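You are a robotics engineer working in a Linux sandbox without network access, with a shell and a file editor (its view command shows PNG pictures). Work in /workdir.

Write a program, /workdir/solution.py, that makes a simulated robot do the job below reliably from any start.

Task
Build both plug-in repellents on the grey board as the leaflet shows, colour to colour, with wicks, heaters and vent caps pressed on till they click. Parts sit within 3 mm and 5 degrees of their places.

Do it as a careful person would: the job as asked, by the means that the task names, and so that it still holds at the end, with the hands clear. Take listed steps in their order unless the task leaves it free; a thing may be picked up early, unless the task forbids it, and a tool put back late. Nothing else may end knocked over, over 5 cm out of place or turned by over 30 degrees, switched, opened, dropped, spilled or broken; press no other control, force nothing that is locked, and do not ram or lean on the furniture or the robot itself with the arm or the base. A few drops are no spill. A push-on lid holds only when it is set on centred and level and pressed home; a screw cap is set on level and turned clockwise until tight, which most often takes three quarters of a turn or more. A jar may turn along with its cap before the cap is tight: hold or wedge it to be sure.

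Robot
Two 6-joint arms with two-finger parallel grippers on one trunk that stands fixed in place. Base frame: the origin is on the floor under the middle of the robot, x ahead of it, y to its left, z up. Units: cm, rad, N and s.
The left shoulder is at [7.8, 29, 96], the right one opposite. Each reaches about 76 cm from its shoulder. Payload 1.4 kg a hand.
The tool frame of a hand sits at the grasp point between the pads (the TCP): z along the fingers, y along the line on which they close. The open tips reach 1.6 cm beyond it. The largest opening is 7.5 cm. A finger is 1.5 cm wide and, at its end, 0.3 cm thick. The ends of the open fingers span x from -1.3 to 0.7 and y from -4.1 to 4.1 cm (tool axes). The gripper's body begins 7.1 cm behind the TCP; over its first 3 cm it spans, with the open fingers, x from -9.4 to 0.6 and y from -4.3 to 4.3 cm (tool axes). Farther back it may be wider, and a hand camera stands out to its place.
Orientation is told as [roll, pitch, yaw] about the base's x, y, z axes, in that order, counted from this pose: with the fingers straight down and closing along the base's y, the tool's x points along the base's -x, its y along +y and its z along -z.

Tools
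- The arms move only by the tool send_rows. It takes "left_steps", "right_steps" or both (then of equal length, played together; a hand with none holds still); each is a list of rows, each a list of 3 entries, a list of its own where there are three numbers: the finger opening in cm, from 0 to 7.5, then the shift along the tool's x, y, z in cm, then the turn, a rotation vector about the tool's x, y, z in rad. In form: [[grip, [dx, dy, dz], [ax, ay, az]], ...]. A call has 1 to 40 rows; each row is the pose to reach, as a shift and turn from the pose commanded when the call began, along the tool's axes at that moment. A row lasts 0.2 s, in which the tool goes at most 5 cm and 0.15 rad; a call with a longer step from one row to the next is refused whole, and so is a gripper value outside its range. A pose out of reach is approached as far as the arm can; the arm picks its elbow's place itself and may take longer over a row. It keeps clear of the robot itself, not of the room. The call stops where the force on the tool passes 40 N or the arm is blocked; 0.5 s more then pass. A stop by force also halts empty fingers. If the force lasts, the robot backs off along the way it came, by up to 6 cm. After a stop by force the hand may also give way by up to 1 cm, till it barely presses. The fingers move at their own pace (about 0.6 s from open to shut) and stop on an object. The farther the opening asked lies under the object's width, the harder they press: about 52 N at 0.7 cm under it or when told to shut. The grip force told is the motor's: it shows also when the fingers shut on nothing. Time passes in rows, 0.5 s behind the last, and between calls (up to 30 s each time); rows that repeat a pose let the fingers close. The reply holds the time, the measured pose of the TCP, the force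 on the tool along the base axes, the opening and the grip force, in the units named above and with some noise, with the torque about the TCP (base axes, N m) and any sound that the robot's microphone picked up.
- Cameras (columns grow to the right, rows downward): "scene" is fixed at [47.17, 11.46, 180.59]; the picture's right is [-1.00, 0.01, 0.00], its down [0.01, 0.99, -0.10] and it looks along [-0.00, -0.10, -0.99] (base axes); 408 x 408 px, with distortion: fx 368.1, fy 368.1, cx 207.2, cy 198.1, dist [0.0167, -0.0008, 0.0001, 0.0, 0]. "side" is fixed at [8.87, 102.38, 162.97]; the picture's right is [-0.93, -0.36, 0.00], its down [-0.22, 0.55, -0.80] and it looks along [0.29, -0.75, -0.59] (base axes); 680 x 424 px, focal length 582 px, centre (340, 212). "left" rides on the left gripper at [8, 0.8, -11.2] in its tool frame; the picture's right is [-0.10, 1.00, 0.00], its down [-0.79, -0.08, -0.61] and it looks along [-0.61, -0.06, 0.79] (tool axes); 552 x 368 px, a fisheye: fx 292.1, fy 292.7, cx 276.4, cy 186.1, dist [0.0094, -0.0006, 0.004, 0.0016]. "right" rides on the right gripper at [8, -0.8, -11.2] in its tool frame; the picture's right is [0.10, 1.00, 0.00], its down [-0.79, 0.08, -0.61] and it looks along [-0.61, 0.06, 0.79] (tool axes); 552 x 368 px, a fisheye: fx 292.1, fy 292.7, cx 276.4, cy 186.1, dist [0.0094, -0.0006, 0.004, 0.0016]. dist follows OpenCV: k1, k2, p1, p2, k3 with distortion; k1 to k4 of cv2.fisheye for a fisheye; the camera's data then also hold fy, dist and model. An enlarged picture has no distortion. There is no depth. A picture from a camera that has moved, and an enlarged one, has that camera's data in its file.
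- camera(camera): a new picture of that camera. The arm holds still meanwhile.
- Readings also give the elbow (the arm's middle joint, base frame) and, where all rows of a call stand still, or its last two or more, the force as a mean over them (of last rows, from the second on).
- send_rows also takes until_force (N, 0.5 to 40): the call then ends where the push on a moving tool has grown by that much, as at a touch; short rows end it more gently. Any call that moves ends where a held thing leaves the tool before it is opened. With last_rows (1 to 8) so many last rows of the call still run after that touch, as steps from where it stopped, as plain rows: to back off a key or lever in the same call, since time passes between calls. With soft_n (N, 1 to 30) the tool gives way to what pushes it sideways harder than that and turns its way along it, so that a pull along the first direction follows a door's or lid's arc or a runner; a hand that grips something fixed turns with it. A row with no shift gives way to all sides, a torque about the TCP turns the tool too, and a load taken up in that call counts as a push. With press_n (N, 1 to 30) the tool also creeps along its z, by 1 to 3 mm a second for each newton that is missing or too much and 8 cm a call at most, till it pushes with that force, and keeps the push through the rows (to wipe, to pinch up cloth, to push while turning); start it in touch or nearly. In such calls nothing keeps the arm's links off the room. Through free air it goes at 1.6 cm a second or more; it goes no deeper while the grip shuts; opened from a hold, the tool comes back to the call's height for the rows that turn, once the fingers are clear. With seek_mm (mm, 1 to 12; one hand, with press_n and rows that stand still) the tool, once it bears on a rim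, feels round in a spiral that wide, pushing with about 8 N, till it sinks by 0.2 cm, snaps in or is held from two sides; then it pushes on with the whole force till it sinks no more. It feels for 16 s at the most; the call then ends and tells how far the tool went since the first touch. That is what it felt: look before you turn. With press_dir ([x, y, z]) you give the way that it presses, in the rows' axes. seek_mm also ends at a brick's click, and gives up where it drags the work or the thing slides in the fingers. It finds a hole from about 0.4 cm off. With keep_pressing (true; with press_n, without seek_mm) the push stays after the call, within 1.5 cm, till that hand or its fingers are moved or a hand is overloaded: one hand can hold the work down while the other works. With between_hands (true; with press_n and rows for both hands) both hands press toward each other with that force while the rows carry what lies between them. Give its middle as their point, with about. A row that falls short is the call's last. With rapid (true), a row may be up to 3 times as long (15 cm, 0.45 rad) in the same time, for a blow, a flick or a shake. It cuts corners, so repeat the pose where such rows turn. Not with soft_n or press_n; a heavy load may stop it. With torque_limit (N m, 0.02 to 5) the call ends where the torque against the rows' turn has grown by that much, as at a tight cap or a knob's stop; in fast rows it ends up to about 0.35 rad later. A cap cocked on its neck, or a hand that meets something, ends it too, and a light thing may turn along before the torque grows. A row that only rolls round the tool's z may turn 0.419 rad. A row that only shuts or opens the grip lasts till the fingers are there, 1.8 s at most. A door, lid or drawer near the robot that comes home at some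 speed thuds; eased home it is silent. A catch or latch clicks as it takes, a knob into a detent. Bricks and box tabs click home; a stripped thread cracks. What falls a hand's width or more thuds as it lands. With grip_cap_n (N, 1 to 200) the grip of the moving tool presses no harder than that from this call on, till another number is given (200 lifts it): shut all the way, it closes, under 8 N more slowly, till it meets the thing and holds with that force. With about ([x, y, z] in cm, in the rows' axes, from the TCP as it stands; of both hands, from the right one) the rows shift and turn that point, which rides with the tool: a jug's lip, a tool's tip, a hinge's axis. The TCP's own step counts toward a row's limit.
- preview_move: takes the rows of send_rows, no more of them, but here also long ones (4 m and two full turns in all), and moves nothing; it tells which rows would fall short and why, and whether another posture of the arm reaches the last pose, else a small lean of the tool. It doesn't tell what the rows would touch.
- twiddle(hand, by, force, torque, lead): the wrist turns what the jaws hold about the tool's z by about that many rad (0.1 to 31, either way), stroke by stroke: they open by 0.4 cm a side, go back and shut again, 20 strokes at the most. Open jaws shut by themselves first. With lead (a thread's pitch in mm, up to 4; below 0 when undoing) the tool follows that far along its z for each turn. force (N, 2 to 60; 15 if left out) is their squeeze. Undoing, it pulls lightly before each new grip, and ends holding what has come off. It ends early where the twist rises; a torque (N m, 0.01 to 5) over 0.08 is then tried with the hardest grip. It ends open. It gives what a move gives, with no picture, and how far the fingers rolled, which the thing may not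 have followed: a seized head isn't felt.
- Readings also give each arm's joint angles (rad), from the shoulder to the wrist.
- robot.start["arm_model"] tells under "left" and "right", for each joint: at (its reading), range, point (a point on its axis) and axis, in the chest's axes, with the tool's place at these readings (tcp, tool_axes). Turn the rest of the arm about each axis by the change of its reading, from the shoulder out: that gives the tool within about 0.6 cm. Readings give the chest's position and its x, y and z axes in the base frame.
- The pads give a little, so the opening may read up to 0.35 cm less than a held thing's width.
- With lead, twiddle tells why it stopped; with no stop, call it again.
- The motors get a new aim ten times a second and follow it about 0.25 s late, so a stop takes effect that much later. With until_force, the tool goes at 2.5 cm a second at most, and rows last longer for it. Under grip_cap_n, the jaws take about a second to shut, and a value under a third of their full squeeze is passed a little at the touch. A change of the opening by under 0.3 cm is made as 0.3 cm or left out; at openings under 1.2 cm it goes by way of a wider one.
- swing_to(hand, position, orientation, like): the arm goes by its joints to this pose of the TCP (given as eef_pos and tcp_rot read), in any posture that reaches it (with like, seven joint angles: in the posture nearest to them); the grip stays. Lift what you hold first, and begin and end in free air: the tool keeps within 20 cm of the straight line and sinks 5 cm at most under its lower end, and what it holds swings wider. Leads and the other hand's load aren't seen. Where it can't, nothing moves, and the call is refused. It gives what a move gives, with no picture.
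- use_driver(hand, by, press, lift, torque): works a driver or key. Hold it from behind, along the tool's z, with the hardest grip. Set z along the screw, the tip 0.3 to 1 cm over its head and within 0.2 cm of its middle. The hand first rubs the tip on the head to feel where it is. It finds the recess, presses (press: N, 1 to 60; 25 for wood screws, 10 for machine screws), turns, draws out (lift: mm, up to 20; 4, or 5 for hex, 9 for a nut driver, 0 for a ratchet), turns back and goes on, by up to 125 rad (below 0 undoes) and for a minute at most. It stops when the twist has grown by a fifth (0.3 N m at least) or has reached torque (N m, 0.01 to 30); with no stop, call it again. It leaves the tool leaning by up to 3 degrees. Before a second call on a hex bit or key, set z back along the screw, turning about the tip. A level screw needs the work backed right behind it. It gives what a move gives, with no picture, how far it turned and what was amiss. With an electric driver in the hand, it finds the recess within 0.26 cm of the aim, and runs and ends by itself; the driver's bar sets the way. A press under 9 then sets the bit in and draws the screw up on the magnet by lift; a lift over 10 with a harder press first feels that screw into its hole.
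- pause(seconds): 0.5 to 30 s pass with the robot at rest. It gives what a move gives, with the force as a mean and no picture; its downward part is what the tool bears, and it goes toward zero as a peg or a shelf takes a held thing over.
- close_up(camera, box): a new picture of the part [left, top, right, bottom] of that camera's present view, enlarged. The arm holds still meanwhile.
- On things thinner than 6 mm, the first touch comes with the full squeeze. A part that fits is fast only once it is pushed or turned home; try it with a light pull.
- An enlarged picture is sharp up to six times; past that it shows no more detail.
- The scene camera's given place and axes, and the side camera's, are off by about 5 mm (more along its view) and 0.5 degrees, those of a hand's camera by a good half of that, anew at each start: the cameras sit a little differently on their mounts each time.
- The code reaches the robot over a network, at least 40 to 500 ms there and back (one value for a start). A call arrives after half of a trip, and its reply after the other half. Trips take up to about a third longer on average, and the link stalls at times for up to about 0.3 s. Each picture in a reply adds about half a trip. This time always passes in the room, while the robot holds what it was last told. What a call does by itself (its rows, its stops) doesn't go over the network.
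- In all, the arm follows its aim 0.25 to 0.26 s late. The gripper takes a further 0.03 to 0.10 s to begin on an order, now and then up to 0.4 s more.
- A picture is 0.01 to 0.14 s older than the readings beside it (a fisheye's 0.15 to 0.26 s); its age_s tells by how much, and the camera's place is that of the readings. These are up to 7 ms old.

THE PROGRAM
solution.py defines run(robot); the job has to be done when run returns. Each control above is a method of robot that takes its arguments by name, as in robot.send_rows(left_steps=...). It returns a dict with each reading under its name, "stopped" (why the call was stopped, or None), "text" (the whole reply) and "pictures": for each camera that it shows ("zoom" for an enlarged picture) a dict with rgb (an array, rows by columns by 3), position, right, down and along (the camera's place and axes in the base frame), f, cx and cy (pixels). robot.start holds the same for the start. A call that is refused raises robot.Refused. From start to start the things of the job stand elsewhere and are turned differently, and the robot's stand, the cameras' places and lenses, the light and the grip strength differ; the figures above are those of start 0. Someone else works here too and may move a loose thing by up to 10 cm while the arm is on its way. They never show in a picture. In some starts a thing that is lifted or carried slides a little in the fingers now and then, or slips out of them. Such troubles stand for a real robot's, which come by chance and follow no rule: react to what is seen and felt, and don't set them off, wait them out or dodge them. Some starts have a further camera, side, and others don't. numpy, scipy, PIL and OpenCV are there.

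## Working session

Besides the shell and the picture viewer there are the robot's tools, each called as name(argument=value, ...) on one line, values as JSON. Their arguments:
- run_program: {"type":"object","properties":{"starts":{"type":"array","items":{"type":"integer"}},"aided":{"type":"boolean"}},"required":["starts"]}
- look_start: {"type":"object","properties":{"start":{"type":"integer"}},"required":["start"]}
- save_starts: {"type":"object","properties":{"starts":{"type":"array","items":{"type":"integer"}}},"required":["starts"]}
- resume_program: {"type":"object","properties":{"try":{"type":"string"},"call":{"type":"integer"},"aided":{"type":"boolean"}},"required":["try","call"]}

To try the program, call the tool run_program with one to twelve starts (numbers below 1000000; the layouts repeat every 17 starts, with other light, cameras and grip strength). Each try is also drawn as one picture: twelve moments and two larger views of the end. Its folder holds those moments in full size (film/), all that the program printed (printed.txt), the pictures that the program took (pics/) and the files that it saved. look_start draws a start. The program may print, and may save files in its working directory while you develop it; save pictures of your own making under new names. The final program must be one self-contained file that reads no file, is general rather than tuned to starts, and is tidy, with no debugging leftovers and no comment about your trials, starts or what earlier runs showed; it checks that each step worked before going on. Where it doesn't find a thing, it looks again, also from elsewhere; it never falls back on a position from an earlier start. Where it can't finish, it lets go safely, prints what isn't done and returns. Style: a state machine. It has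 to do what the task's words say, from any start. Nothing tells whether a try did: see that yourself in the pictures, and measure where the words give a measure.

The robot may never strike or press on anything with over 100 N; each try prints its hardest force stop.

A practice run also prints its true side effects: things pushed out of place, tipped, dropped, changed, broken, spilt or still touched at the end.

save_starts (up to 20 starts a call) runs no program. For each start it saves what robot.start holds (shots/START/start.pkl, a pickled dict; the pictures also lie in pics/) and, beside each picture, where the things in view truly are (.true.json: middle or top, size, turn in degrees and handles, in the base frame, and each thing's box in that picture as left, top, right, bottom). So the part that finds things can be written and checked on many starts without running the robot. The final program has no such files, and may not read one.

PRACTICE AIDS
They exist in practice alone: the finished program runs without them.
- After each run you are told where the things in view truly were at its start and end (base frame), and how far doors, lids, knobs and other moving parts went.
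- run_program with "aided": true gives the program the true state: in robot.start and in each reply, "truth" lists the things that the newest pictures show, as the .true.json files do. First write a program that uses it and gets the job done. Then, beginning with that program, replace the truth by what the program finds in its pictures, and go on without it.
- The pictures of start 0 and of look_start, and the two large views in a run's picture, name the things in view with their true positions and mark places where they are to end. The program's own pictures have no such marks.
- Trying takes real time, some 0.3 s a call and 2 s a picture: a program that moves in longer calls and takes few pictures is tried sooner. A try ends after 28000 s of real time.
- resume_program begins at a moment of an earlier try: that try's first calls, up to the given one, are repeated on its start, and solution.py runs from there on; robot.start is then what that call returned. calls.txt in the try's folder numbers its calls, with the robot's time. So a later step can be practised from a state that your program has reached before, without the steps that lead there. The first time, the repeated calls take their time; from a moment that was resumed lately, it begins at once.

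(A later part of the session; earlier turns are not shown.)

```bash
cd /workdir && cat src/d_parts.py; cat src/h_room.py
```

```text
# ---------------------------------------------------------------- the hand and the things of the job

TIP, TIP_FRONT, TIP_BACK = 1.6, 0.55, -0.64
FINGER = np.array([[TIP, TIP_BACK, 0.0, 0.28], [-1.03, -2.8, 0.04, 0.76], [-5.4, -6.94, 0.3, 2.55]])
HAND_CAMERA = np.array([8.85, 0.0, -12.3])
SIDES = {"orange": -5.5, "blue": 5.5}
RING_Y, SOCKET, PLATE_TOP, RING_TOP, STRIP_TOP, BLOCK_TOP = -1.95, 5.2, 1.2, 2.5, 6.4, 4.7


def fingers_shape(gap):
    shape = Shape()
    for side in (-1, 1):
        tip, knee, root = ([(x, side * (gap / 2 + y), z) for x in (TIP_FRONT, back) for y in (inner, outer)]
                           for z, back, inner, outer in FINGER)
        shape.block(tip + knee, "black").block(knee + root, "black")
        shape.line(tip[0], tip[1], 1, 4).line(tip[0], tip[2], 1, 6)
        for corner in (1, 2):
            shape.line(tip[corner], knee[corner], 1, 12).line(knee[corner], root[corner], 1, 12)
    return shape.block(CORNERS * [10.25, 13, 3] + [-9.6, -6.5, -9.3], "black")


@functools.lru_cache(None)
def hand_cloud(gap, outward=0.0):
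    """Points on the fingers, the gripper's body, its motor and its camera, in the tool frame."""
    points = []
    for z in (1.6, 1.0, 0.3, -0.4, -1.03, -2.0, -3.0, -4.2, -5.4):
        back, inner, outer = (np.interp(-z, -FINGER[:, 0], column) for column in FINGER.T[1:])
        points += [(x, side * (gap / 2 + y), z) for side in (-1, 1) for y in (inner, outer)
                   for x in np.linspace(back, TIP_FRONT, 3 if z > -1.5 else 4)]
    half = max(4.3, gap / 2 + 2.75)
    points += [(x, y, z) for z in (-6.4, -9.6) for x in np.linspace(-10, 0.65, 5) for y in np.linspace(-half, half, 5)]
    points += [(-4.4 + 3.1 * math.cos(a), 3.1 * math.sin(a), z) for z in (-12, -14.5, -17, -19.5) for a in range(6)]
    points += [(x, 0.1 * outward * x, -12.2) for x in (0.5, 2.5, 4.5, 6.5)]
    camera = pose(HAND_CAMERA + 0.9 * outward * Y) @ spin(-0.66 * Y) @ spin(0.1 * outward * Z)
    return np.vstack([points, apply(camera, 2.2 * (CORNERS - 0.5))])


Grip = collections.namedtuple("Grip", "tool width gap cost")


def grip(point, depth, axes, width, cost=0.0, spare=1.8):
    """The grip that has this point between the pads, depth beyond the TCP."""
    return Grip(pose(point, axes) @ pose((0.1 * (TIP - depth), 0, -depth)), width, min(width + spare, 7.5), cost)


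def top_grip(lowest, axes, width, cost):
    """The grip on a stub: the low ends of the pads lie about its axis, and come down as far as a point on that."""
    pad = np.array([(x, 0, TIP - back) for back in np.linspace(0, 0.8, 9)
                    for x in np.linspace(TIP_BACK - 0.82 * back, TIP_FRONT + 0.15, 12)]) @ axes.T
    low = pad[:, 2].min()
    return Grip(pose(lowest - [*pad[pad[:, 2] < low + 0.7, :2].mean(0), low], axes), width, width + 1.8, cost)


class Kind:
    """A sort of thing: its looks, the room it takes, how it rests on the table and how it is held.

    Solids are rows (bore, low corner, high corner), with None for the bore of a box; rests are rotation vectors, the usual one first."""

    def __init__(self, name, paints, shape, solids, rests=(0 * Z,), grips=(), turned=False, middle=None):
        self.name, self.paints, self.shape, self.solids, self.turned = name, paints, shape, solids, turned
        points = []
        for bore, low, high in solids:
            angle = np.arange(8) * np.pi / 4
            rim = np.c_[np.cos(angle), np.sin(angle)]
            rim = np.round(rim) if bore is None else rim
            points += [np.add(low, np.subtract(high, low) * [*(0.5 + 0.5 * xy), z]) for xy in rim for z in (0, 0.5, 1)]
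        self.cloud = np.array(points)
        self.middle = np.array(middle) if middle else (self.cloud.min(0) + self.cloud.max(0)) / 2
        self.radius = np.linalg.norm(self.cloud - self.middle, axis=1).max()
        self.rests = []
        for rest in map(spin, rests):
            lowest = apply(rest, shape.marks[:, :3])[:, 2].min(initial=0)
            self.rests.append(shifted(rest, -np.r_[apply(rest, self.middle)[:2], lowest]))
        self.grips = [row for row in grips if self.distance(apply(row.tool, hand_cloud(row.width + 0.4))).min() > 0.12]

    def distance(self, points):
        """Signed distance of points in the thing's frame from its solids."""
        nearest = np.full(len(points), np.inf)
        for bore, low, high in self.solids:
            half, offset = np.subtract(high, low) / 2, points - np.add(high, low) / 2
            out = np.abs(offset) - half
            if bore is not None:
                radius = np.hypot(offset[:, 0], offset[:, 1])
                out = np.c_[np.maximum(radius - half[0], bore - radius) if bore else radius - half[0], out[:, 2]]
            nearest = np.minimum(nearest, np.linalg.norm(np.maximum(out, 0), axis=1) + np.minimum(out.max(1), 0))
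        return nearest


def cuboid(low, high):
    return None, low, high


def cylinder(radius, low, high, x=0.0, y=0.0, bore=0.0):
    return bore, (x - radius, y - radius, low), (x + radius, y + radius, high)


PITCHES = np.radians(np.arange(-176.25, 180, 7.5))
TILTS = np.radians(np.arange(-45, 68, 7.5))


def board_kind():
    shape = Shape().box((-11, -6.25, 0), (11, 6.25, PLATE_TOP), "plate", 0.3, (24, 14, 1))
    shape.box((-10, 0.86, PLATE_TOP), (10, 5.645, STRIP_TOP), "white", 1.0, (30, 8, 8))
    solids = [cuboid((-11, -6.25, 0), (11, 6.25, PLATE_TOP)), cuboid((-10, 0.85, 0), (10, 5.65, STRIP_TOP))]
    top = STRIP_TOP + 0.005
    for colour, x in SIDES.items():
        shape.lathe([(2.35, PLATE_TOP, colour, 0.6), (2.35, RING_TOP, colour, 1), (1.9, RING_TOP, colour, 1),
                     (1.9, PLATE_TOP, colour, 0.4)], (x, RING_Y))
        shape.lathe([(2.005, top, colour, 0.7), (1.845, top, colour, 0.7)], (x, RING_Y + SOCKET))
        for side in (-0.95, 0.95):
            shape.lathe([(0.26, top, "hole", 0.3), (0, top, "hole", 0)], (x + side, RING_Y + SOCKET))
        solids.append(cylinder(2.35, 0, RING_TOP, x, RING_Y, 1.9))
    return Kind("board", ("white", "plate"), shape, solids)


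def block_kind():
    low, high = (-3, -8.5, 0), (3, 8.5, BLOCK_TOP)
    grips = [grip((0, y, 3.6), 0.6, hand_axes(along, tilt), 6.0)
             for y in (-6.5, 6.5) for along in (-np.pi / 2, np.pi / 2) for tilt in TILTS]
    return Kind("block", ("wood",), Shape().box(low, high, "wood", 1, (8, 20, 6)), [cuboid(low, high)], grips=grips)


def leaflet_kind():
    """The frame lies in the sheet: x along its foot, z up its slope, y into the stand behind it."""
    shape = Shape().block(CORNERS * [42, 0.2, 30.6] - [21, 0, 0], "white")
    corners = [(-21, 0, 0), (21, 0, 0), (21, 0, 30.6), (-21, 0, 30.6)]
    for start, end in zip(corners, corners[1:] + corners[:1]):
        shape.line(start, end, 1, 30)
    shape.box((5.7, -0.01, 2.6), (19.4, 0.1, 7.2), "ink", 0).box((-7, -0.01, 4.3), (2, 0.1, 10), "ink", 0)
    return Kind("leaflet", ("white", "orange", "blue"), shape, [cuboid((-21, 0, 0), (21, 14, 30.6))], [-X * np.pi / 6],
                middle=(0, 0, 15.3))


def bottle_kind():
    shape = Shape().lathe([(0, 0, "amber", 0), (1.57, 0, "amber", 0.3), (1.75, 0.18, "amber", 1),
                           (1.755, 1.57, "amber", 0), (1.768, 1.59, "white", 1), (1.768, 3.41, "amber", 1),
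                           (1.75, 3.43, "amber", 0), (1.75, 3.8, "amber", 0), (1.68, 4.04, "amber", 0),
                           (1.06, 4.6, "unknown", 0.3), (0.768, 4.6, "amber", 0.4), (0.768, 5.4, "unknown", 0.6),
                           (0.505, 5.4, "amber", 0.6), (0.505, 4.0, "amber", 0), (0, 4.0, "amber", 0)])
    grips = [grip(Z * 3.1, 0.3, hand_axes(0, pitch), 3.5) for pitch in PITCHES]
    grips += [grip(Z * z, 0.3, hand_axes(0, pitch), 3.5, 2.0) for pitch in PITCHES[::2] for z in (1.0, 2.0)]
    grips += [top_grip(Z * 4.7, hand_axes(0, tilt), 1.55, 2.0) for tilt in TILTS]
    return Kind("bottle", ("amber",), shape, [cylinder(1.77, 0, 4.2), cylinder(0.8, 0, 5.4)],
                [0 * Z, Y * np.pi / 2, X * np.pi], grips, True)


def wick_kind():
    shape = Shape().lathe([(0, 0, "black", 0), (0.25, 0, "black", 1), (0.35, 0.25, "black", 0), (0.35, 4.9, "hole", 0),
                           (0.88, 4.9, "grey", 0), (0.88, 4.0, "white", 0.5), (1.15, 4.0, "white", 1),
                           (1.15, 5.22, "white", 0.7), (1.07, 5.3, "white", 0.7), (0.35, 5.3, "black", 1),
                           (0.35, 6.85, "black", 0), (0.25, 7.1, "black", 1), (0, 7.1, "black", 0)])
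    grips = [grip(Z * 4.65, 0.98, hand_axes(0, pitch), 2.3) for pitch in PITCHES]
    grips += [grip(Z * z, 1.2, hand_axes(0, pitch), 0.7, 2.0, 1.0) for pitch in PITCHES for z in (0.7, 6.6)]
    grips += [grip(Z * z, 1.2, hand_axes(0, pitch), 0.7, 3.0, 1.0) for pitch in PITCHES[::2] for z in (1.8, 2.9)]
    grips += [grip(Z * 0.5, 1.2, hand_axes(bank, pitch), 0.7, 2.5, 1.0)
              for pitch in np.radians(np.arange(138, 149, 2)) for bank in np.radians((0, 2.5, 5, 7.5))]
    for side, axes in itertools.product((-1, 1), (np.eye(3), turn(Z * np.radians(5)))):
        across_collar = axes @ turn(side * X * np.pi / 2) @ turn(-Y * np.pi / 2)
        grips.append(grip(axes @ (0.55, 0, 4.65), TIP, across_collar, 1.3, 1.0))
    return Kind("wick", ("white", "black"), shape, [cylinder(0.35, 0, 7.1), cylinder(1.15, 4.0, 5.3)],
                [Y * np.pi / 2, Y * (np.pi / 2 - 0.2)], grips, True)


def cap_kind(colour):
    shape = Shape().lathe([(1.6, 0, colour, 1), (2.1, 0, colour, 1), (2.1, 1.7, colour, 1), (0.59, 1.7, colour, 1),
                           (0.59, 1.0, colour, 1), (1.6, 1.0, colour, 0.5), (1.6, 0, colour, 0)])
    grips = [grip(Z * (0.85 + 0.42 * np.sign(math.cos(pitch))), 0.85, hand_axes(0, pitch), 4.2) for pitch in PITCHES]
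    return Kind("cap", (colour,), shape, [cylinder(2.1, 0, 1.7)], [0 * Z, Y * np.pi / 2, X * np.pi], grips, True)


def heater_kind(colour):
    shape = Shape().lathe([(1.3, 0, "white", 1), (2.5, 0, "white", 1), (2.51, 0.4, colour, 1), (2.51, 2.6, "white", 1),
                           (2.5, 3.0, "white", 1), (1.5, 3.0, "grey", 1), (1.5, 3.8, "grey", 1),
                           (0.635, 3.8, "grey", 1), (0.635, 2.0, "hole", 0), (1.3, 2.0, "hole", 0),
                           (1.3, 0, "hole", 0)])
    shape.box((-1.75, 1.7, 0.08), (1.75, 6.85, 2.46), colour, 0.6, (10, 14, 7))
    for side in (-0.95, 0.95):
        shape.lathe([(0, -1.8, "steel", 0), (0.2, -1.8, "steel", 0.3), (0.2, 0, "steel", 0)], (side, SOCKET))
    solids = [cylinder(2.5, 0, 3.0), cylinder(1.5, 0, 3.8), cuboid((-1.8, 0, 0), (1.8, 6.9, 2.5)),
              cuboid((-1.15, 5.0, -1.8), (1.15, 5.4, 0))]
    grips = []
    for along in (-np.pi / 2, np.pi / 2):
        grips += [grip((0, y, 1.55), 0.6, hand_axes(along, pitch), 3.6, cost)
                  for pitch in PITCHES for y, cost in ((4.5, 0.0), (5.5, 0.3))]
        grips += [grip(Z * 1.75, 0.4, hand_axes(along + swing, tilt), 5.0, 1.0 + swing ** 2)
                  for tilt in TILTS for swing in np.radians(np.arange(-36, 37, 12))]
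        grips += [grip(Z * 1.5, 0.4, hand_axes(along, pitch), 5.0, 1.5) for pitch in PITCHES if abs(pitch) > 0.8]
    grips += [top_grip(Z * 3.12, hand_axes(heading, tilt), 3.0, 2.5)
              for tilt in TILTS for heading in np.radians(np.arange(0, 360, 12))]
    grips += [grip(Z * 1.9, -0.2, turn(side * X * np.pi / 2) @ hand_axes(0, pitch), 3.8, 1.0)
              for side in (-1, 1) for pitch in PITCHES]
    rests = [X * 0.233, -X * np.pi / 2, X * (np.pi + 0.245), *(unit((-0.111, side, 0)) * np.pi / 2 for side in (-1, 1))]
    return Kind("heater", (colour,), shape, solids, rests, grips)


BOARD, BLOCK, LEAFLET, BOTTLE, WICK = board_kind(), block_kind(), leaflet_kind(), bottle_kind(), wick_kind()
HEATER = {colour: heater_kind(colour) for colour in SIDES}
CAP = {colour: cap_kind(colour) for colour in SIDES}
ROBOT = Kind("robot", (), Shape(), [cuboid((-8, -42.5, 81), (17, 42.5, 86)), cylinder(6.5, 0, 175, -1, 0),
                                    cylinder(5.5, 86, 100, 6, 30), cylinder(5.5, 86, 100, 6, -30)])
WALL, WALL_BEHIND_LEAFLET = Kind("wall", (), Shape(), [cuboid((0, -150, 0), (20, 150, 200))]), 19.5
HEATER_ON_BLOCK, HEATER_WEIGHT = pose((0, 1.0, BLOCK_TOP)), np.array([0, 1.7, 0])
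HEATER_PINS = np.array([(x, SOCKET, -0.9) for x in (-1.15, 0, 1.15)])

# Per part: its height over the table when home. Then, over that: where it is clear of everything, where it is just
# short of the first touch, how high it may be let go and how low it is brought in the hand. Last, the point and the
# finger opening to press it home with.
Seat = collections.namedtuple("Seat", "height clear mouth engaged lowest press_point press_gap")
SEATS = {"bottle": Seat(PLATE_TOP, 6.5, 1.9, 0.65, 0.0, (0, 0, 5.4), 2.8),
         "wick": Seat(1.89, 6.3, 5.2, 2.0, 1.0, (0, 0, 5.3), 0.9),
         "heater": Seat(STRIP_TOP, 4.5, 2.9, 1.2, 0.0, (0, 4.4, 2.5), 1.2),
         "cap": Seat(STRIP_TOP + 3.0, 3.5, 1.3, 0.5, 0.0, (0, 0, 1.7), 2.2)}


class Thing:
    """A handled thing has to be looked at anew; of a doubted one it is not known for sure how it lies."""

    def __init__(self, kind, frame, doubted=False):
        self.kind, self.pose, self.handled, self.doubted = kind, frame, False, doubted
        self.first_place = self.middle

    @property
    def body(self):
        return self.kind.shape, self.pose

    @property
    def middle(self):
        return apply(self.pose, self.kind.middle)

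    @property
    def points(self):
        return apply(self.pose, self.kind.cloud)

    def distance(self, points):
        return self.kind.distance(apply(inv(self.pose), points))


def rests_on(upper, lower):
    return upper.middle[2] > lower.middle[2] + 1 and lower.distance(upper.points).min() < 0.5


# ---------------------------------------------------------------- what stands where

LEAST_SCORE = {"board": 0.45, "leaflet": 0.45, "block": 0.5, "heater": 0.45, "cap": 0.5, "bottle": 0.42, "wick": 0.6}
REST_COSTS = {"bottle": (0, 0.7, 4), "wick": (0,), "heater": (1, 6, 4, 4, 4), "cap": (0, 0.7, 2)}
STOCK = [(BOARD, 1), (LEAFLET, 1), (BLOCK, 2), *[(kind, 1) for kind in (*HEATER.values(), *CAP.values())],
         (BOTTLE, 2), (WICK, 2)]


def both_ways(kind, frame, standing=False):
    """The pose, and for a turned part that lies on its side, or else stands, also the pose end for end."""
    other = frame @ pose(kind.middle) @ spin(X * np.pi) @ pose(-kind.middle)
    return [frame, other] if kind.turned and (standing or abs(frame[2, 2]) < 0.7) else [frame]


def tipped(kind, frame, tilt):
    return nudged(frame, np.r_[0, 0, 0, tilt], apply(frame, kind.middle))


def lowered(things, kind, frame):
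    """The pose let down, from a little above, till it bears on the table or on a thing that it more than grazes."""
    points, graze = apply(frame, kind.cloud), 0.4
    drops = np.linspace(2.0, TABLE_Z - points[:, 2].min(), 60)
    inside = np.zeros((len(drops), len(points)), bool)
    for thing in things:
        if thing.distance(points).min() < kind.radius:
            sunk = points + np.outer(drops - graze, Z)[:, None]
            inside |= thing.distance(sunk.reshape(-1, 3)).reshape(inside.shape) < -graze
    return shifted(frame, Z * drops[np.r_[(inside & ~inside[0]).any(1)[1:], True].argmax()])


def settled(things, kind, frame):
    """The lowest of the poses that a thing can tip to on what is under it."""
    tilts = grid(*[np.linspace(-0.4, 0.4, 9)] * 2).reshape(-1, 2)
    frames = [lowered(things, kind, tipped(kind, frame, (*tilt, 0))) for tilt in tilts]
    return frames[np.argmin([apply(frame, kind.middle)[2] for frame in frames] + 0.3 * np.abs(tilts).sum(1))]


def levelled(kind, frame):
    """The pose tipped into one of the thing's rests, if it is near to one."""
    ups = [rest[2, :3] for rest in kind.rests]
    ups = [np.r_[unit(frame[2, :2]) * np.hypot(*up[:2]), up[2]] for up in ups] if kind.turned else ups
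    up = frame[:3, :3] @ max(ups, key=lambda up: up @ frame[2, :3])
    return tipped(kind, frame, np.cross(up, Z)) if up[2] > math.cos(0.11) else frame


class Room:
    """The model of the table and what is on it."""

    def __init__(self, robot):
        self.things, self.spots, self.mounted = [Thing(ROBOT, np.eye(4))], np.zeros((0, 2)), {}
        self.lost, self.refuted = set(), []
        self.cameras = [FixedCamera(robot, name) for name in ("scene", "side") if name in robot.start["pictures"]]

    def all(self, kind):
        return [thing for thing in self.things if thing.kind is kind]

    def without(self, *left_out):
        return [thing for thing in self.things if thing not in left_out]

    @property
    def board(self):
        return self.all(BOARD)[0]

    def mount(self, part, frame):
        """Notes that a part sits on the board, and so goes wherever that goes."""
        part.pose, self.mounted[part] = frame, inv(self.board.pose) @ frame

    def loose(self):
        return [thing for thing in self.without(*self.mounted) if thing.kind not in (ROBOT, LEAFLET, WALL)]

    def missing(self):
        return [kind for kind, count in STOCK if len(self.all(kind)) < count]

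    def forget(self, thing):
        """Drops a thing from the model. A part that is lost may turn up anywhere, and lie any way."""
        self.things.remove(thing)
        self.mounted.pop(thing, None)
        if thing.kind.name in SEATS:
            self.lost.add(thing.kind)

    def refute(self, thing):
        """Forgets a thing that a hand's camera didn't find, and trusts what looks like it at that place the less."""
        self.forget(thing)
        self.refuted.append(thing)

    def confirm(self, camera, paints, kind, frame, known, any_way=False):
        """Looks closely at a likely pose. Gives how sure it is and the true pose, or None if no such thing is there."""
        middle, grain = apply(frame, kind.middle), max(kind.radius / 14, 0.3)
        if kind is not LEAFLET:
            paints = Paints(camera.look(around(middle, kind.radius + 3.5)), paints.table)
        starts, foot, found = both_ways(kind, frame), (*middle[:2], floor_of(kind, frame)), []
        stiffness, reaches = springs((grain, grain, 0.01), (0.001, 0.001, 0.1)), grain * np.array([1.5, 1, 0.6, 0.4])
        starts += [paints.match_rest(kind, rest, foot, 3.0, known)[1] for rest in kind.rests if any_way]
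        for start in starts:
            score, frame = paints.polish(kind, start, 2.5, known)
            frame = settled(known, kind, frame) if any_way and score > LEAST_SCORE[kind.name] else frame
            share, frame = refine(paints.view, kind.shape, frame, [thing.body for thing in known], frame,
                                  stiffness, reaches)
            note("confirm", kind.name, round(score, 2), round(share, 2), apply(frame, kind.middle), frame[2, :3])  # DEV
            if score > LEAST_SCORE[kind.name] and (share > 0.25 or any_way and score > 0.75):
                found.append((score + 0.5 * share, frame))
        return best_of(found) if found else (0.0, None)

    def candidates(self, camera, paints, kind):
        """Lists of (score, pose) for a kind of thing, from its likeliest places and rests to the less likely ones."""
        if kind.name == "heater":
            yield ranked(paints.polish(kind, block.pose @ spin(Z * angle) @ HEATER_ON_BLOCK, 2, self.things)
                         for block in self.all(BLOCK) for angle in (0, np.pi))
        yield paints.search(kind, kind.rests[:1], self.things)
        if kind.rests[1:]:
            yield paints.search(kind, kind.rests[1:], self.things)
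        if kind in self.lost:
            for below, height in ((BOARD, PLATE_TOP), (BOARD, RING_TOP), (BLOCK, BLOCK_TOP), (BOARD, STRIP_TOP)):
                for thing in self.all(below):
                    close = Paints(camera.look(around(thing.middle, below.radius + 3)), paints.table)
                    yield close.search(kind, kind.rests, self.things, TABLE_Z + height)

    def is_vacant(self, kind, frame):
        new = Thing(kind, frame)
        return all(thing.distance(new.points).min() > -1.2 and np.linalg.norm(thing.middle - new.middle) > 1.5
                   for thing in self.all(kind))

    def finds(self, camera, paints, kind, count):
        """Poses of things of a kind, as they are found. For a lost part the unsure ones come last, the best first."""
        is_lost, unsure = kind in self.lost, []
        for found in self.candidates(camera, paints, kind):
            for score, frame in found[:count + 2]:
                if score > 0.8 * LEAST_SCORE[kind.name] and self.is_vacant(kind, frame):
                    worth, frame = self.confirm(camera, paints, kind, frame, self.things, is_lost)
                    if frame is not None:
                        worth -= 0.15 * sum(thing.distance(apply(frame, kind.middle)[None])[0] < 1.5
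                                            for thing in self.refuted if thing.kind is kind)
                        if is_lost and worth < 1.05:
                            unsure.append((worth, frame))
                        else:
                            yield frame
        for worth, frame in ranked(unsure):
            if worth > LEAST_SCORE[kind.name] + 0.28 and self.is_vacant(kind, frame):
                yield frame

    def search(self, camera, paints):
        for kind, count in STOCK:
            for frame in itertools.islice(self.finds(camera, paints, kind, count), count - len(self.all(kind))):
                self.things.append(Thing(kind, frame, kind in self.lost))
            if kind is BOARD and self.all(BOARD):
                for part, frame in self.mounted.items():
                    part.pose = self.board.pose @ frame
        for leaflet in self.all(LEAFLET) if not self.all(WALL) else ():
            heading = spin(Z * paints.table_heading(math.atan2(leaflet.pose[1, 1], leaflet.pose[0, 1])))
            foot = pose(leaflet.pose[:3, 3] * [1, 1, 0])
            self.things.append(Thing(WALL, foot @ heading @ pose(X * WALL_BEHIND_LEAFLET)))

    def check(self, camera, paints, thing):
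        """Follows a known thing that may have shifted a little, and forgets it if it is gone."""
        others = self.without(thing, *[other for other in self.loose() if other.handled and rests_on(other, thing)])
        score, frame = paints.polish(thing.kind, thing.pose, 2.5, others)
        shift = np.linalg.norm(apply(frame, thing.kind.cloud) - thing.points, axis=1).max()
        if score < 0.8 * LEAST_SCORE[thing.kind.name]:
            frame = None
        elif thing.handled or shift > 0.7 + 0.05 * thing.kind.radius:
            frame = self.confirm(camera, paints, thing.kind, frame, others)[1]
        else:
            frame = thing.pose
        note("check", thing.kind.name, round(score, 2), "gone" if frame is None else (frame - thing.pose)[:3, 3])  # DEV
        if frame is None:
            self.forget(thing)
        else:
            thing.pose, thing.handled = frame, False

    def survey(self):
        """Brings the model up to date from the fixed cameras."""
        for camera in self.cameras:
            paints = Paints(camera.overview())
            if camera is self.cameras[0]:
                for thing in self.loose():
                    self.check(camera, paints, thing)
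                spots = grid(*[np.arange(low, high, 2.5) for low, high in WORK_AREA.T]).reshape(-1, 2)
                self.spots = spots[paints.bare(spots, 5.5)]
            self.search(camera, paints)
            if not self.missing():
                break

    def is_disturbed(self):
        """Whether bare table shows where a loose thing should be."""
        places = np.array([thing.middle[:2] for thing in self.loose()])
        return Paints(self.cameras[0].overview()).bare(places, 1.5).any()

    def overhang(self, point):
        """How far a point lies beyond the roomy places of the table."""
        return (ConvexHull(self.spots).equations @ [*point[:2], 1]).max() if len(self.spots) > 10 else 0.0

    def free_spots(self, part):
        """Some places, well apart, to set the part down on: roomy, in easy reach and not far from it."""
        points = on_table(self.spots)
        room = np.min([thing.distance(points + Z * z) for thing in self.without(part) for z in (0.5, 6.0)], axis=0)
        reach = np.min([np.linalg.norm(self.spots - base[:2], axis=1) for base in BASE.values()], axis=0)
        worth = np.minimum(room, 13) - 0.25 * np.abs(reach - 42) - 0.08 * np.linalg.norm(points - part.middle, axis=1)
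        worth -= np.maximum(np.linalg.norm(points - self.board.middle, axis=1) - 36, 0)
        spots = []
        for index in np.argsort(-worth):
            spot = self.spots[index]
            if room[index] > part.kind.radius + 1.5 and all(np.linalg.norm(spot - other) > 6 for other in spots):
                spots.append(spot)
        return spots[:10]

    def rests(self, part):
        """Poses, with their costs, in which the part can wait for a new grip. A heater stands best on a block."""
        kind, yaws = part.kind, [spin(Z * angle) for angle in np.radians(np.arange(0, 360, 20))]
        rests = [(pose((*spot, TABLE_Z)) @ yaw @ rest, cost) for spot in self.free_spots(part)
                 for rest, cost in zip(kind.rests, REST_COSTS[kind.name])
                 for yaw in (yaws[:1] if is_spinless(kind, rest) else yaws)]
        blocks = self.all(BLOCK) if kind.name == "heater" else []
        for block, yaw, x, y in itertools.product(blocks, yaws, (-1, 1), (-6.5, -2, 2, 6.5)):
            heater = Thing(kind, block.pose @ pose((x, y, BLOCK_TOP)) @ yaw @ pose(-HEATER_WEIGHT))
            if (block.distance(apply(heater.pose, HEATER_PINS)).min() > 0.7
                    and clearances(self.without(part, block), heater.points, 2.0).min() > 1):
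                rests.append((heater.pose, 0.0))
        return rests
```

```bash
cd /workdir && cat src/g_arm.py; cat sn.py dv.py p9.py x7.py
```

```text
# ---------------------------------------------------------------- the cameras and the arms

GRIP_FORCE = 30
BACKDROP = Shape().block(CORNERS * [400, 400, 1] + [-200, -200, 30], "unknown")


class Trouble(Exception):
    """A step did not work out; the job looks at the table anew."""


def tucked(heading):
    return np.array([heading, -0.38, 1.66, 1.35, 0.0, 0.0])


def square_box(pixels, lens, least):
    """The smallest square about the pixels that lies in the camera's picture."""
    size = np.array(np.shape(lens["rgb"])[1::-1])
    low, high = np.clip(pixels.min(0), 0, size), np.clip(pixels.max(0), 0, size)
    side = min(max(*(high - low), least), *size)
    corner = np.clip((low + high - side) / 2, 0, size - side)
    return [int(value) for value in (*corner, *(corner + side))]


def around(point, radius):
    return point + radius * np.r_[np.eye(3), -np.eye(3)]


class FixedCamera:
    def __init__(self, robot, name):
        self.robot, self.name, self.lens = robot, name, robot.start["pictures"][name]

    def overview(self):
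        picture = dict(self.robot.camera(camera=self.name)["pictures"][self.name])
        if np.any(picture.get("dist", 0)):
            matrix = np.array([[picture["f"], 0, picture["cx"]], [0, picture["f"], picture["cy"]], [0, 0, 1.0]])
            rgb, distortion = np.ascontiguousarray(picture["rgb"]), np.array(picture["dist"], float)
            picture["rgb"] = cv2.undistort(rgb, matrix, distortion)
        return View(picture)

    def look(self, points):
        """An enlarged picture that takes in these points."""
        box = square_box(View(self.lens).project(points), self.lens, 60)
        return View(self.robot.close_up(camera=self.name, box=box)["pictures"]["zoom"])


class Arm(Limb):
    """Each call asks for the step from the pose as read to the wanted one, which takes out the joints' sag."""

    def __init__(self, robot, hand):
        super().__init__(hand)
        self.robot, self.lens = robot, robot.start["pictures"][hand]
        self.reply, self.read = robot.start, tool_pose(robot.start, hand)
        self.given_mount = self.mount = inv(self.read) @ View(self.lens).camera
        self.gap, self.mount_share, self.parked, self.clicked = 7.5, 0.65, False, False
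        self.part = self.grip = None

    @property
    def tool(self):
        return self.as_true(self.read)

    @property
    def opening(self):
        return self.reply[self.hand + "_finger_gap"]

    @property
    def force(self):
        return np.array(self.reply.get(self.hand + "_mean force", self.reply[self.hand + "_wrist_force"]))

    @property
    def fingers(self):
        return fingers_shape(round(self.opening, 2)), self.tool

    def believe(self, tool):
        self.learn(self.read, tool)
        self.take_along()

    def take_along(self):
        if self.part:
            self.part.pose = self.tool @ inv(self.grip.tool)

    # ------------------------------------------------------------ moving

    def step(self, steps, **options):
        """One call through steps in the tool's frame. Gives why it stopped early, if it did."""
        rows = [[float(self.gap), step[:3, 3].tolist(), turn_of(step).tolist()] for step in steps]
        before, self.reply = self.opening, self.robot.send_rows(**{self.hand + "_steps": rows}, **options)
        self.read = tool_pose(self.reply, self.hand)
        self.take_along()
        heard = str(self.reply.get("heard"))
        self.clicked = (self.clicked or "snap" in heard or "click" in heard) and "pop" not in heard
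        if self.part and (self.opening < before - 0.4 or "left the tool" in str(self.reply["stopped"])):
            raise Trouble(f"the {self.part.kind.name} slipped in the fingers")
        return self.reply["stopped"]

    def send(self, tools, **options):
        return self.step(inv(self.read) @ self.as_read(tools), **options)

    def line(self, *stops, pace=1.5, **options):
        """Straight moves from pose to pose, at pace cm a row."""
        tools = [self.tool]
        for end in stops:
            start = tools[-1]
            count = int(max(distance_between(start, end) / pace, angle_between(start, end) / 0.07)) + 1
            tools += [between(start, end, (row + 1) / count) for row in range(count)]
        return self.send(tools[1:41], **options)

    def settle(self, tool, tolerance, tries=3):
        """Moves till the readings agree with the pose."""
        for _ in range(tries):
            if distance_between(tool, self.tool) < tolerance and angle_between(tool, self.tool) < 0.015:
                break
            self.line(tool)

    def follow(self, corners):
        reads = way_through(self.hand, corners)
        for first in range(0, len(reads) - 1, 39):
            if self.step(inv(self.read) @ reads[first:first + 40]):
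                raise Trouble(f"the {self.hand} arm was stopped on its way: {self.reply['stopped']}")
        if distance_between(self.read, reads[-1]) > 4 or angle_between(self.read, reads[-1]) > 0.2:
            raise Trouble(f"the {self.hand} arm fell short")

    def way(self, things, start, end):
        load = apply(inv(self.grip.tool), self.part.kind.cloud) if self.part else None
        corners = plan_way([thing for thing in things if thing is not self.part], self, start, end,
                           (self.opening, self.opening if self.part else self.gap), load)
        if corners is None:
            self.mishaps.append(self.as_true(forward(self.hand, end)))
            raise Trouble(f"the {self.hand} arm has no clear way")
        return corners

    def travel(self, things, tool):
        """Goes to a pose by a clear way. From the parking place it swings round tucked in, over what isn't surveyed."""
        here, end = self.joints(self.tool)[0], self.joints(tool)[0]
        corners = [here, *self.way(things, tucked(end[0]), end)] if self.parked else self.way(things, here, end)
        self.parked = False
        self.follow(corners)

    def park(self, things):
        """Tucks the arm in and swings it out to the side, clear of the table and of the cameras' view."""
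        if not self.parked:
            here = self.joints(self.tool)[0]
            self.follow(self.way(things, here, tucked(here[0])) + [tucked(OUTWARD[self.hand] * np.pi / 2)])
            self.parked = True

    def swing(self, heading):
        """Turns the tucked arm, high over everything, with the fingers wide open."""
        self.gap, self.parked = 7.5, False
        self.follow([self.joints(self.tool)[0], tucked(heading)])

    def touch(self, force, tools):
        """Goes through the poses while creeping down to bear on something with this force."""
        return self.send(tools, press_n=force, press_dir=(-self.read[2, :3]).tolist())

    def push(self, point, forces):
        """Pushes straight down with a point of the tool, harder and harder till something clicks, and eases off."""
        total = np.eye(4)
        for force in forces:
            if self.clicked:
                break
            step = yielding(self.hand, self.read, apply(self.read, point), self.force - Z * force)
            if self.step([between(np.eye(4), step, part) for part in (0.25, 0.5, 0.75, 1, 1, 1)]):
                return
            note("push", force, self.force, self.tool[:3, 3], self.clicked)  # DEV
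            total = total @ step
        if forces:
            self.step([between(np.eye(4), inv(total), part) for part in (0.25, 0.5, 0.75, 1)])

    # ------------------------------------------------------------ gripping

    def set_gap(self, gap, **options):
        self.gap = gap
        self.send([self.tool], **options)

    def grasp(self, part, grip):
        """Shuts the fingers on a part. If they catch on something wider, they try again a little higher."""
        self.set_gap(0.0, grip_cap_n=GRIP_FORCE)
        if self.opening > grip.width + 0.3:
            note("too wide", self.opening)  # DEV
            self.let_go(grip.gap)
            self.line(shifted(self.tool, Z * 0.3), pace=0.2)
            self.set_gap(0.0)
        note("gripped", self.opening, self.reply[self.hand + "_grip_force"], (inv(part.pose @ grip.tool) @ self.tool)[:3, 3])  # DEV
        part.handled = True
        if not -0.5 < self.opening - grip.width < 0.3:
            self.let_go(grip.gap)
            raise Trouble(f"the fingers missed the {part.kind.name}")
        self.part, self.grip = part, grip

    def still_holds(self):
        """Lets the fingers come to rest, and tells whether they have anything left between them."""
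        part, self.part = self.part, None
        self.set_gap(0.0)
        self.part = part if self.opening > 0.25 else None
        return self.part is not None

    def let_go(self, gap):
        self.part = None
        for _ in range(3):
            self.set_gap(gap)
            if self.opening > gap - 0.6:
                return
        raise Trouble(f"the {self.hand} hand does not open")

    # ------------------------------------------------------------ seeing

    def zoom(self, pixels, least):
        picture = self.robot.close_up(camera=self.hand, box=square_box(pixels, self.lens, least))["pictures"]["zoom"]
        self.read = View(picture).camera @ inv(self.given_mount)
        self.take_along()
        return View(picture, self.tool @ self.mount)

    def overview(self):
        return self.zoom(np.array([[self.lens["cx"], self.lens["cy"]]]), np.inf)

    def look(self, points):
        """An enlarged picture of the hand's camera that takes in these points."""
        local = apply(inv(self.tool @ self.mount), points)
        angle = np.arctan2(np.hypot(local[:, 0], local[:, 1]), local[:, 2])
        return self.zoom(unit(local[:, :2]) * angle[:, None] * self.lens["f"] + [self.lens["cx"], self.lens["cy"]], 100)

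    def calibrate(self):
        """Finds where the camera truly sits, from the open fingers in its picture."""
        ends = [(x, y * (self.opening / 2 + 1.5), z) for y in (-1, 1) for x, z in ((1, 3), (-2, -2))]
        view = self.look(apply(self.tool, ends))
        (shape, tool), axes, behind = self.fingers, view.camera[:3, :3], [(BACKDROP, view.camera)]
        starts = [slide(view, shape, shifted(tool, farther * axes[:, 2]), behind, 0.8, 0.08)[1]
                  for farther in (0, 0.6, -0.6, 1.2, -1.2)]
        share, seen = best_of(refine(view, shape, start, behind, tool, springs((0.3, 0.3, 0.7), 0.005, axes),
                                     (0.3, 0.2, 0.12, 0.08, 0.05)) for start in starts)
        if share > self.mount_share:
            self.mount, self.mount_share = inv(seen) @ view.camera, share
        note("mount", round(share, 2), (self.mount - self.given_mount)[:3, 3])  # DEV
from dv import *
import io
exec(open('/workdir/h_dev.py').read().replace("def note(","def note_(").replace("def keep(","def keep_("))
np.set_printoptions(precision=2,suppress=True,linewidth=170)
class Fake:
    class Refused(Exception): pass
    start={'pictures':{}}
def snap(folder,call,state=None):
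    data=pickle.load(open(f'/workdir/runs/{folder}/snaps.pkl','rb'))
    call=max(k for k in data['snaps'] if k<=call)
    job,st=restore(Fake(),folder,call); return job,st
import sys,pickle,time,glob,os
for f in sorted(glob.glob('/workdir/src/*.py')): exec(compile(open(f).read(),f,'exec'))
from mont import mont
def note(*a): pass
def keep(*a): pass
import tr
np.set_printoptions(precision=3,suppress=True,linewidth=170)
def draw(view,bodies,others=(),k=1,img=None,col=(0,255,0)):
    im=np.ascontiguousarray(view.rgb.clip(0,255).astype(np.uint8)) if img is None else img
    if img is None and k!=1: im=cv2.resize(im,None,fx=k,fy=k,interpolation=cv2.INTER_CUBIC)
    for s,T in bodies:
        e=Edges(view,s,T,others)
        if not len(e): continue
        o,f=find_edges(view,e,3)
        for p,oo,ff in zip(e.pixels,o,f):
            c=col if (abs(oo)<1.5 and ff>0.3) else (255,0,0)
            cv2.circle(im,tuple((((p+0.5)*k-0.5)*16).astype(int)),14,c,-1,cv2.LINE_AA,4)
    return im
def yawp(x,y,z,deg): return pose((x,y,z),turn(Z*np.radians(deg)))
def from_truth(ths):
    out=[]
    for t in ths:
        n=t['name']; x,y,z=t['centre']; P=yawp(x,y,74,t.get('yaw',0)); c='orange' if 'orange' in n else 'blue'
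        if n=='repellent board': out.append(Thing(BOARD,P))
        elif n=='parts block': out.append(Thing(BLOCK,P))
        elif n=='refill bottle': out.append(Thing(BOTTLE,P))
        elif n=='wick plug': out.append(Thing(WICK,P@spin(Z*np.pi)@WICK.rests[0]))
        elif 'heater' in n: out.append(Thing(HEATER[c],P@pose((0,-2.2,4.7))))
        elif 'vent cap' in n: out.append(Thing(CAP[c],P))
        elif n=='leaflet' and y>-40: out.append(Thing(LEAFLET,P@pose((0,-9.65,0))@LEAFLET.rests[0]))
    return out
from p1 import *
name=sys.argv[1]; N=int(sys.argv[2]); rng=np.random.default_rng(int(sys.argv[3]) if len(sys.argv)>3 else 0); stat=collections.Counter()
for s in range(17):
    room=layout(s); B=room.board
    seat=lambda n,c: B.pose@pose((SIDES[c],RING_Y,SEATS[n].height))
    for n in list(STEPS)[:list(STEPS).index(name)]:
        for i,c in enumerate(SIDES): room.all(STEPS[n][c])[i if n in('bottle','wick') else 0].pose=seat(n,c)
    for k in range(N):
        colour=list(SIDES)[k%2]; part=room.all(STEPS[name][colour])[k%2 if name in('bottle','wick') else 0]; p0=part.pose; others=room.without(part); kind=part.kind
        R=kind.rests; ri=rng.integers(len(R)); ri=rng.choice([0,2,3,4]) if name=="heater" else ri
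        while 1:
            a=rng.uniform(); c=a*apply(p0,kind.middle)[:2]+(1-a)*seat(name,colour)[:2,3]+rng.normal(0,4,2)
            T=spin(Z*rng.uniform(0,7))@R[ri]; T=shifted(T,np.r_[c-apply(T,kind.middle)[:2],74]); pts=apply(T,kind.cloud)
            if min(t.distance(pts).min() for t in others)>0.05 and room.overhang(np.r_[c,0])<4 and min(np.linalg.norm(c-b[:2]) for b in BASE.values())<70: break
        part.pose=T; t0=time.time(); m=plan_move(room.things,ARMS,part,seat(name,colour),room.rests(part)); dt=time.time()-t0
        grab=rate_grips(room.things,ARMS,kind,T,kind.grips)[0].min()
        res='ok' if m and m.awkwardness<8 else 'tight' if m else 'noroute' if np.isfinite(grab) else 'nogrip'
        if res!='ok':
            d=plan_drag(room.things,ARMS,part,room.overhang); res+='+drag' if d and (not m or d.cost<m.awkwardness) else ''
            b=min(BASE.values(),key=lambda b:np.linalg.norm(c-b[:2])); near=sorted((round(t.distance(pts).min(),1),t.kind.name) for t in others)[:2]
            if not res.endswith('drag'): print(s,colour[0],res,'rest',ri,c.round(0),'r%.0f'%np.linalg.norm(c-b[:2]),[(float(a),b) for a,b in near],'grab %.1f'%grab,m and round(m.awkwardness,1),'%.0fs'%dt,flush=True)
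        stat[res]+=1; stat['rest%d %s'%(ri,'ok' if res=='ok' else 'bad')]+=1
        part.pose=p0
print(sorted(stat.items()))
def experiment(job, state):
    rng = np.random.default_rng(int(abs(job.arms[0].lens['rgb'].sum())) % 100000)
    todo = {k: int(rng.integers(2)) for k in ('bottle', 'wick', 'heater', 'cap')}
    plain = Arm.follow
    def follow(self, corners):
        name = self.part and self.part.kind.name
        if name in todo and job.move.seated:
            todo[name] -= 1
            if todo[name] < 0:
                del todo[name]
                reads = way_through(self.hand, corners)
                k = min(int(len(reads) * rng.uniform(0.35, 1.0)), len(reads) - 1, 34)
                reads = np.r_[reads, [reads[-1]] * 4][:k + 4]
                rows = [[0.0 if i < k else min(self.opening + 1.5, 7.5), s[:3, 3].tolist(), turn_of(s).tolist()] for i, s in enumerate(inv(self.read) @ reads)]
                self.reply = self.robot.send_rows(**{self.hand + "_steps": rows})
                self.read = tool_pose(self.reply, self.hand); self.take_along()
                note('DROPPED', name, k, len(reads), self.part.middle)
                self.set_gap(0.0)
                raise Trouble('not dropped?')
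        plain(self, corners)
    Arm.follow = follow
    job.run(job.survey)
```

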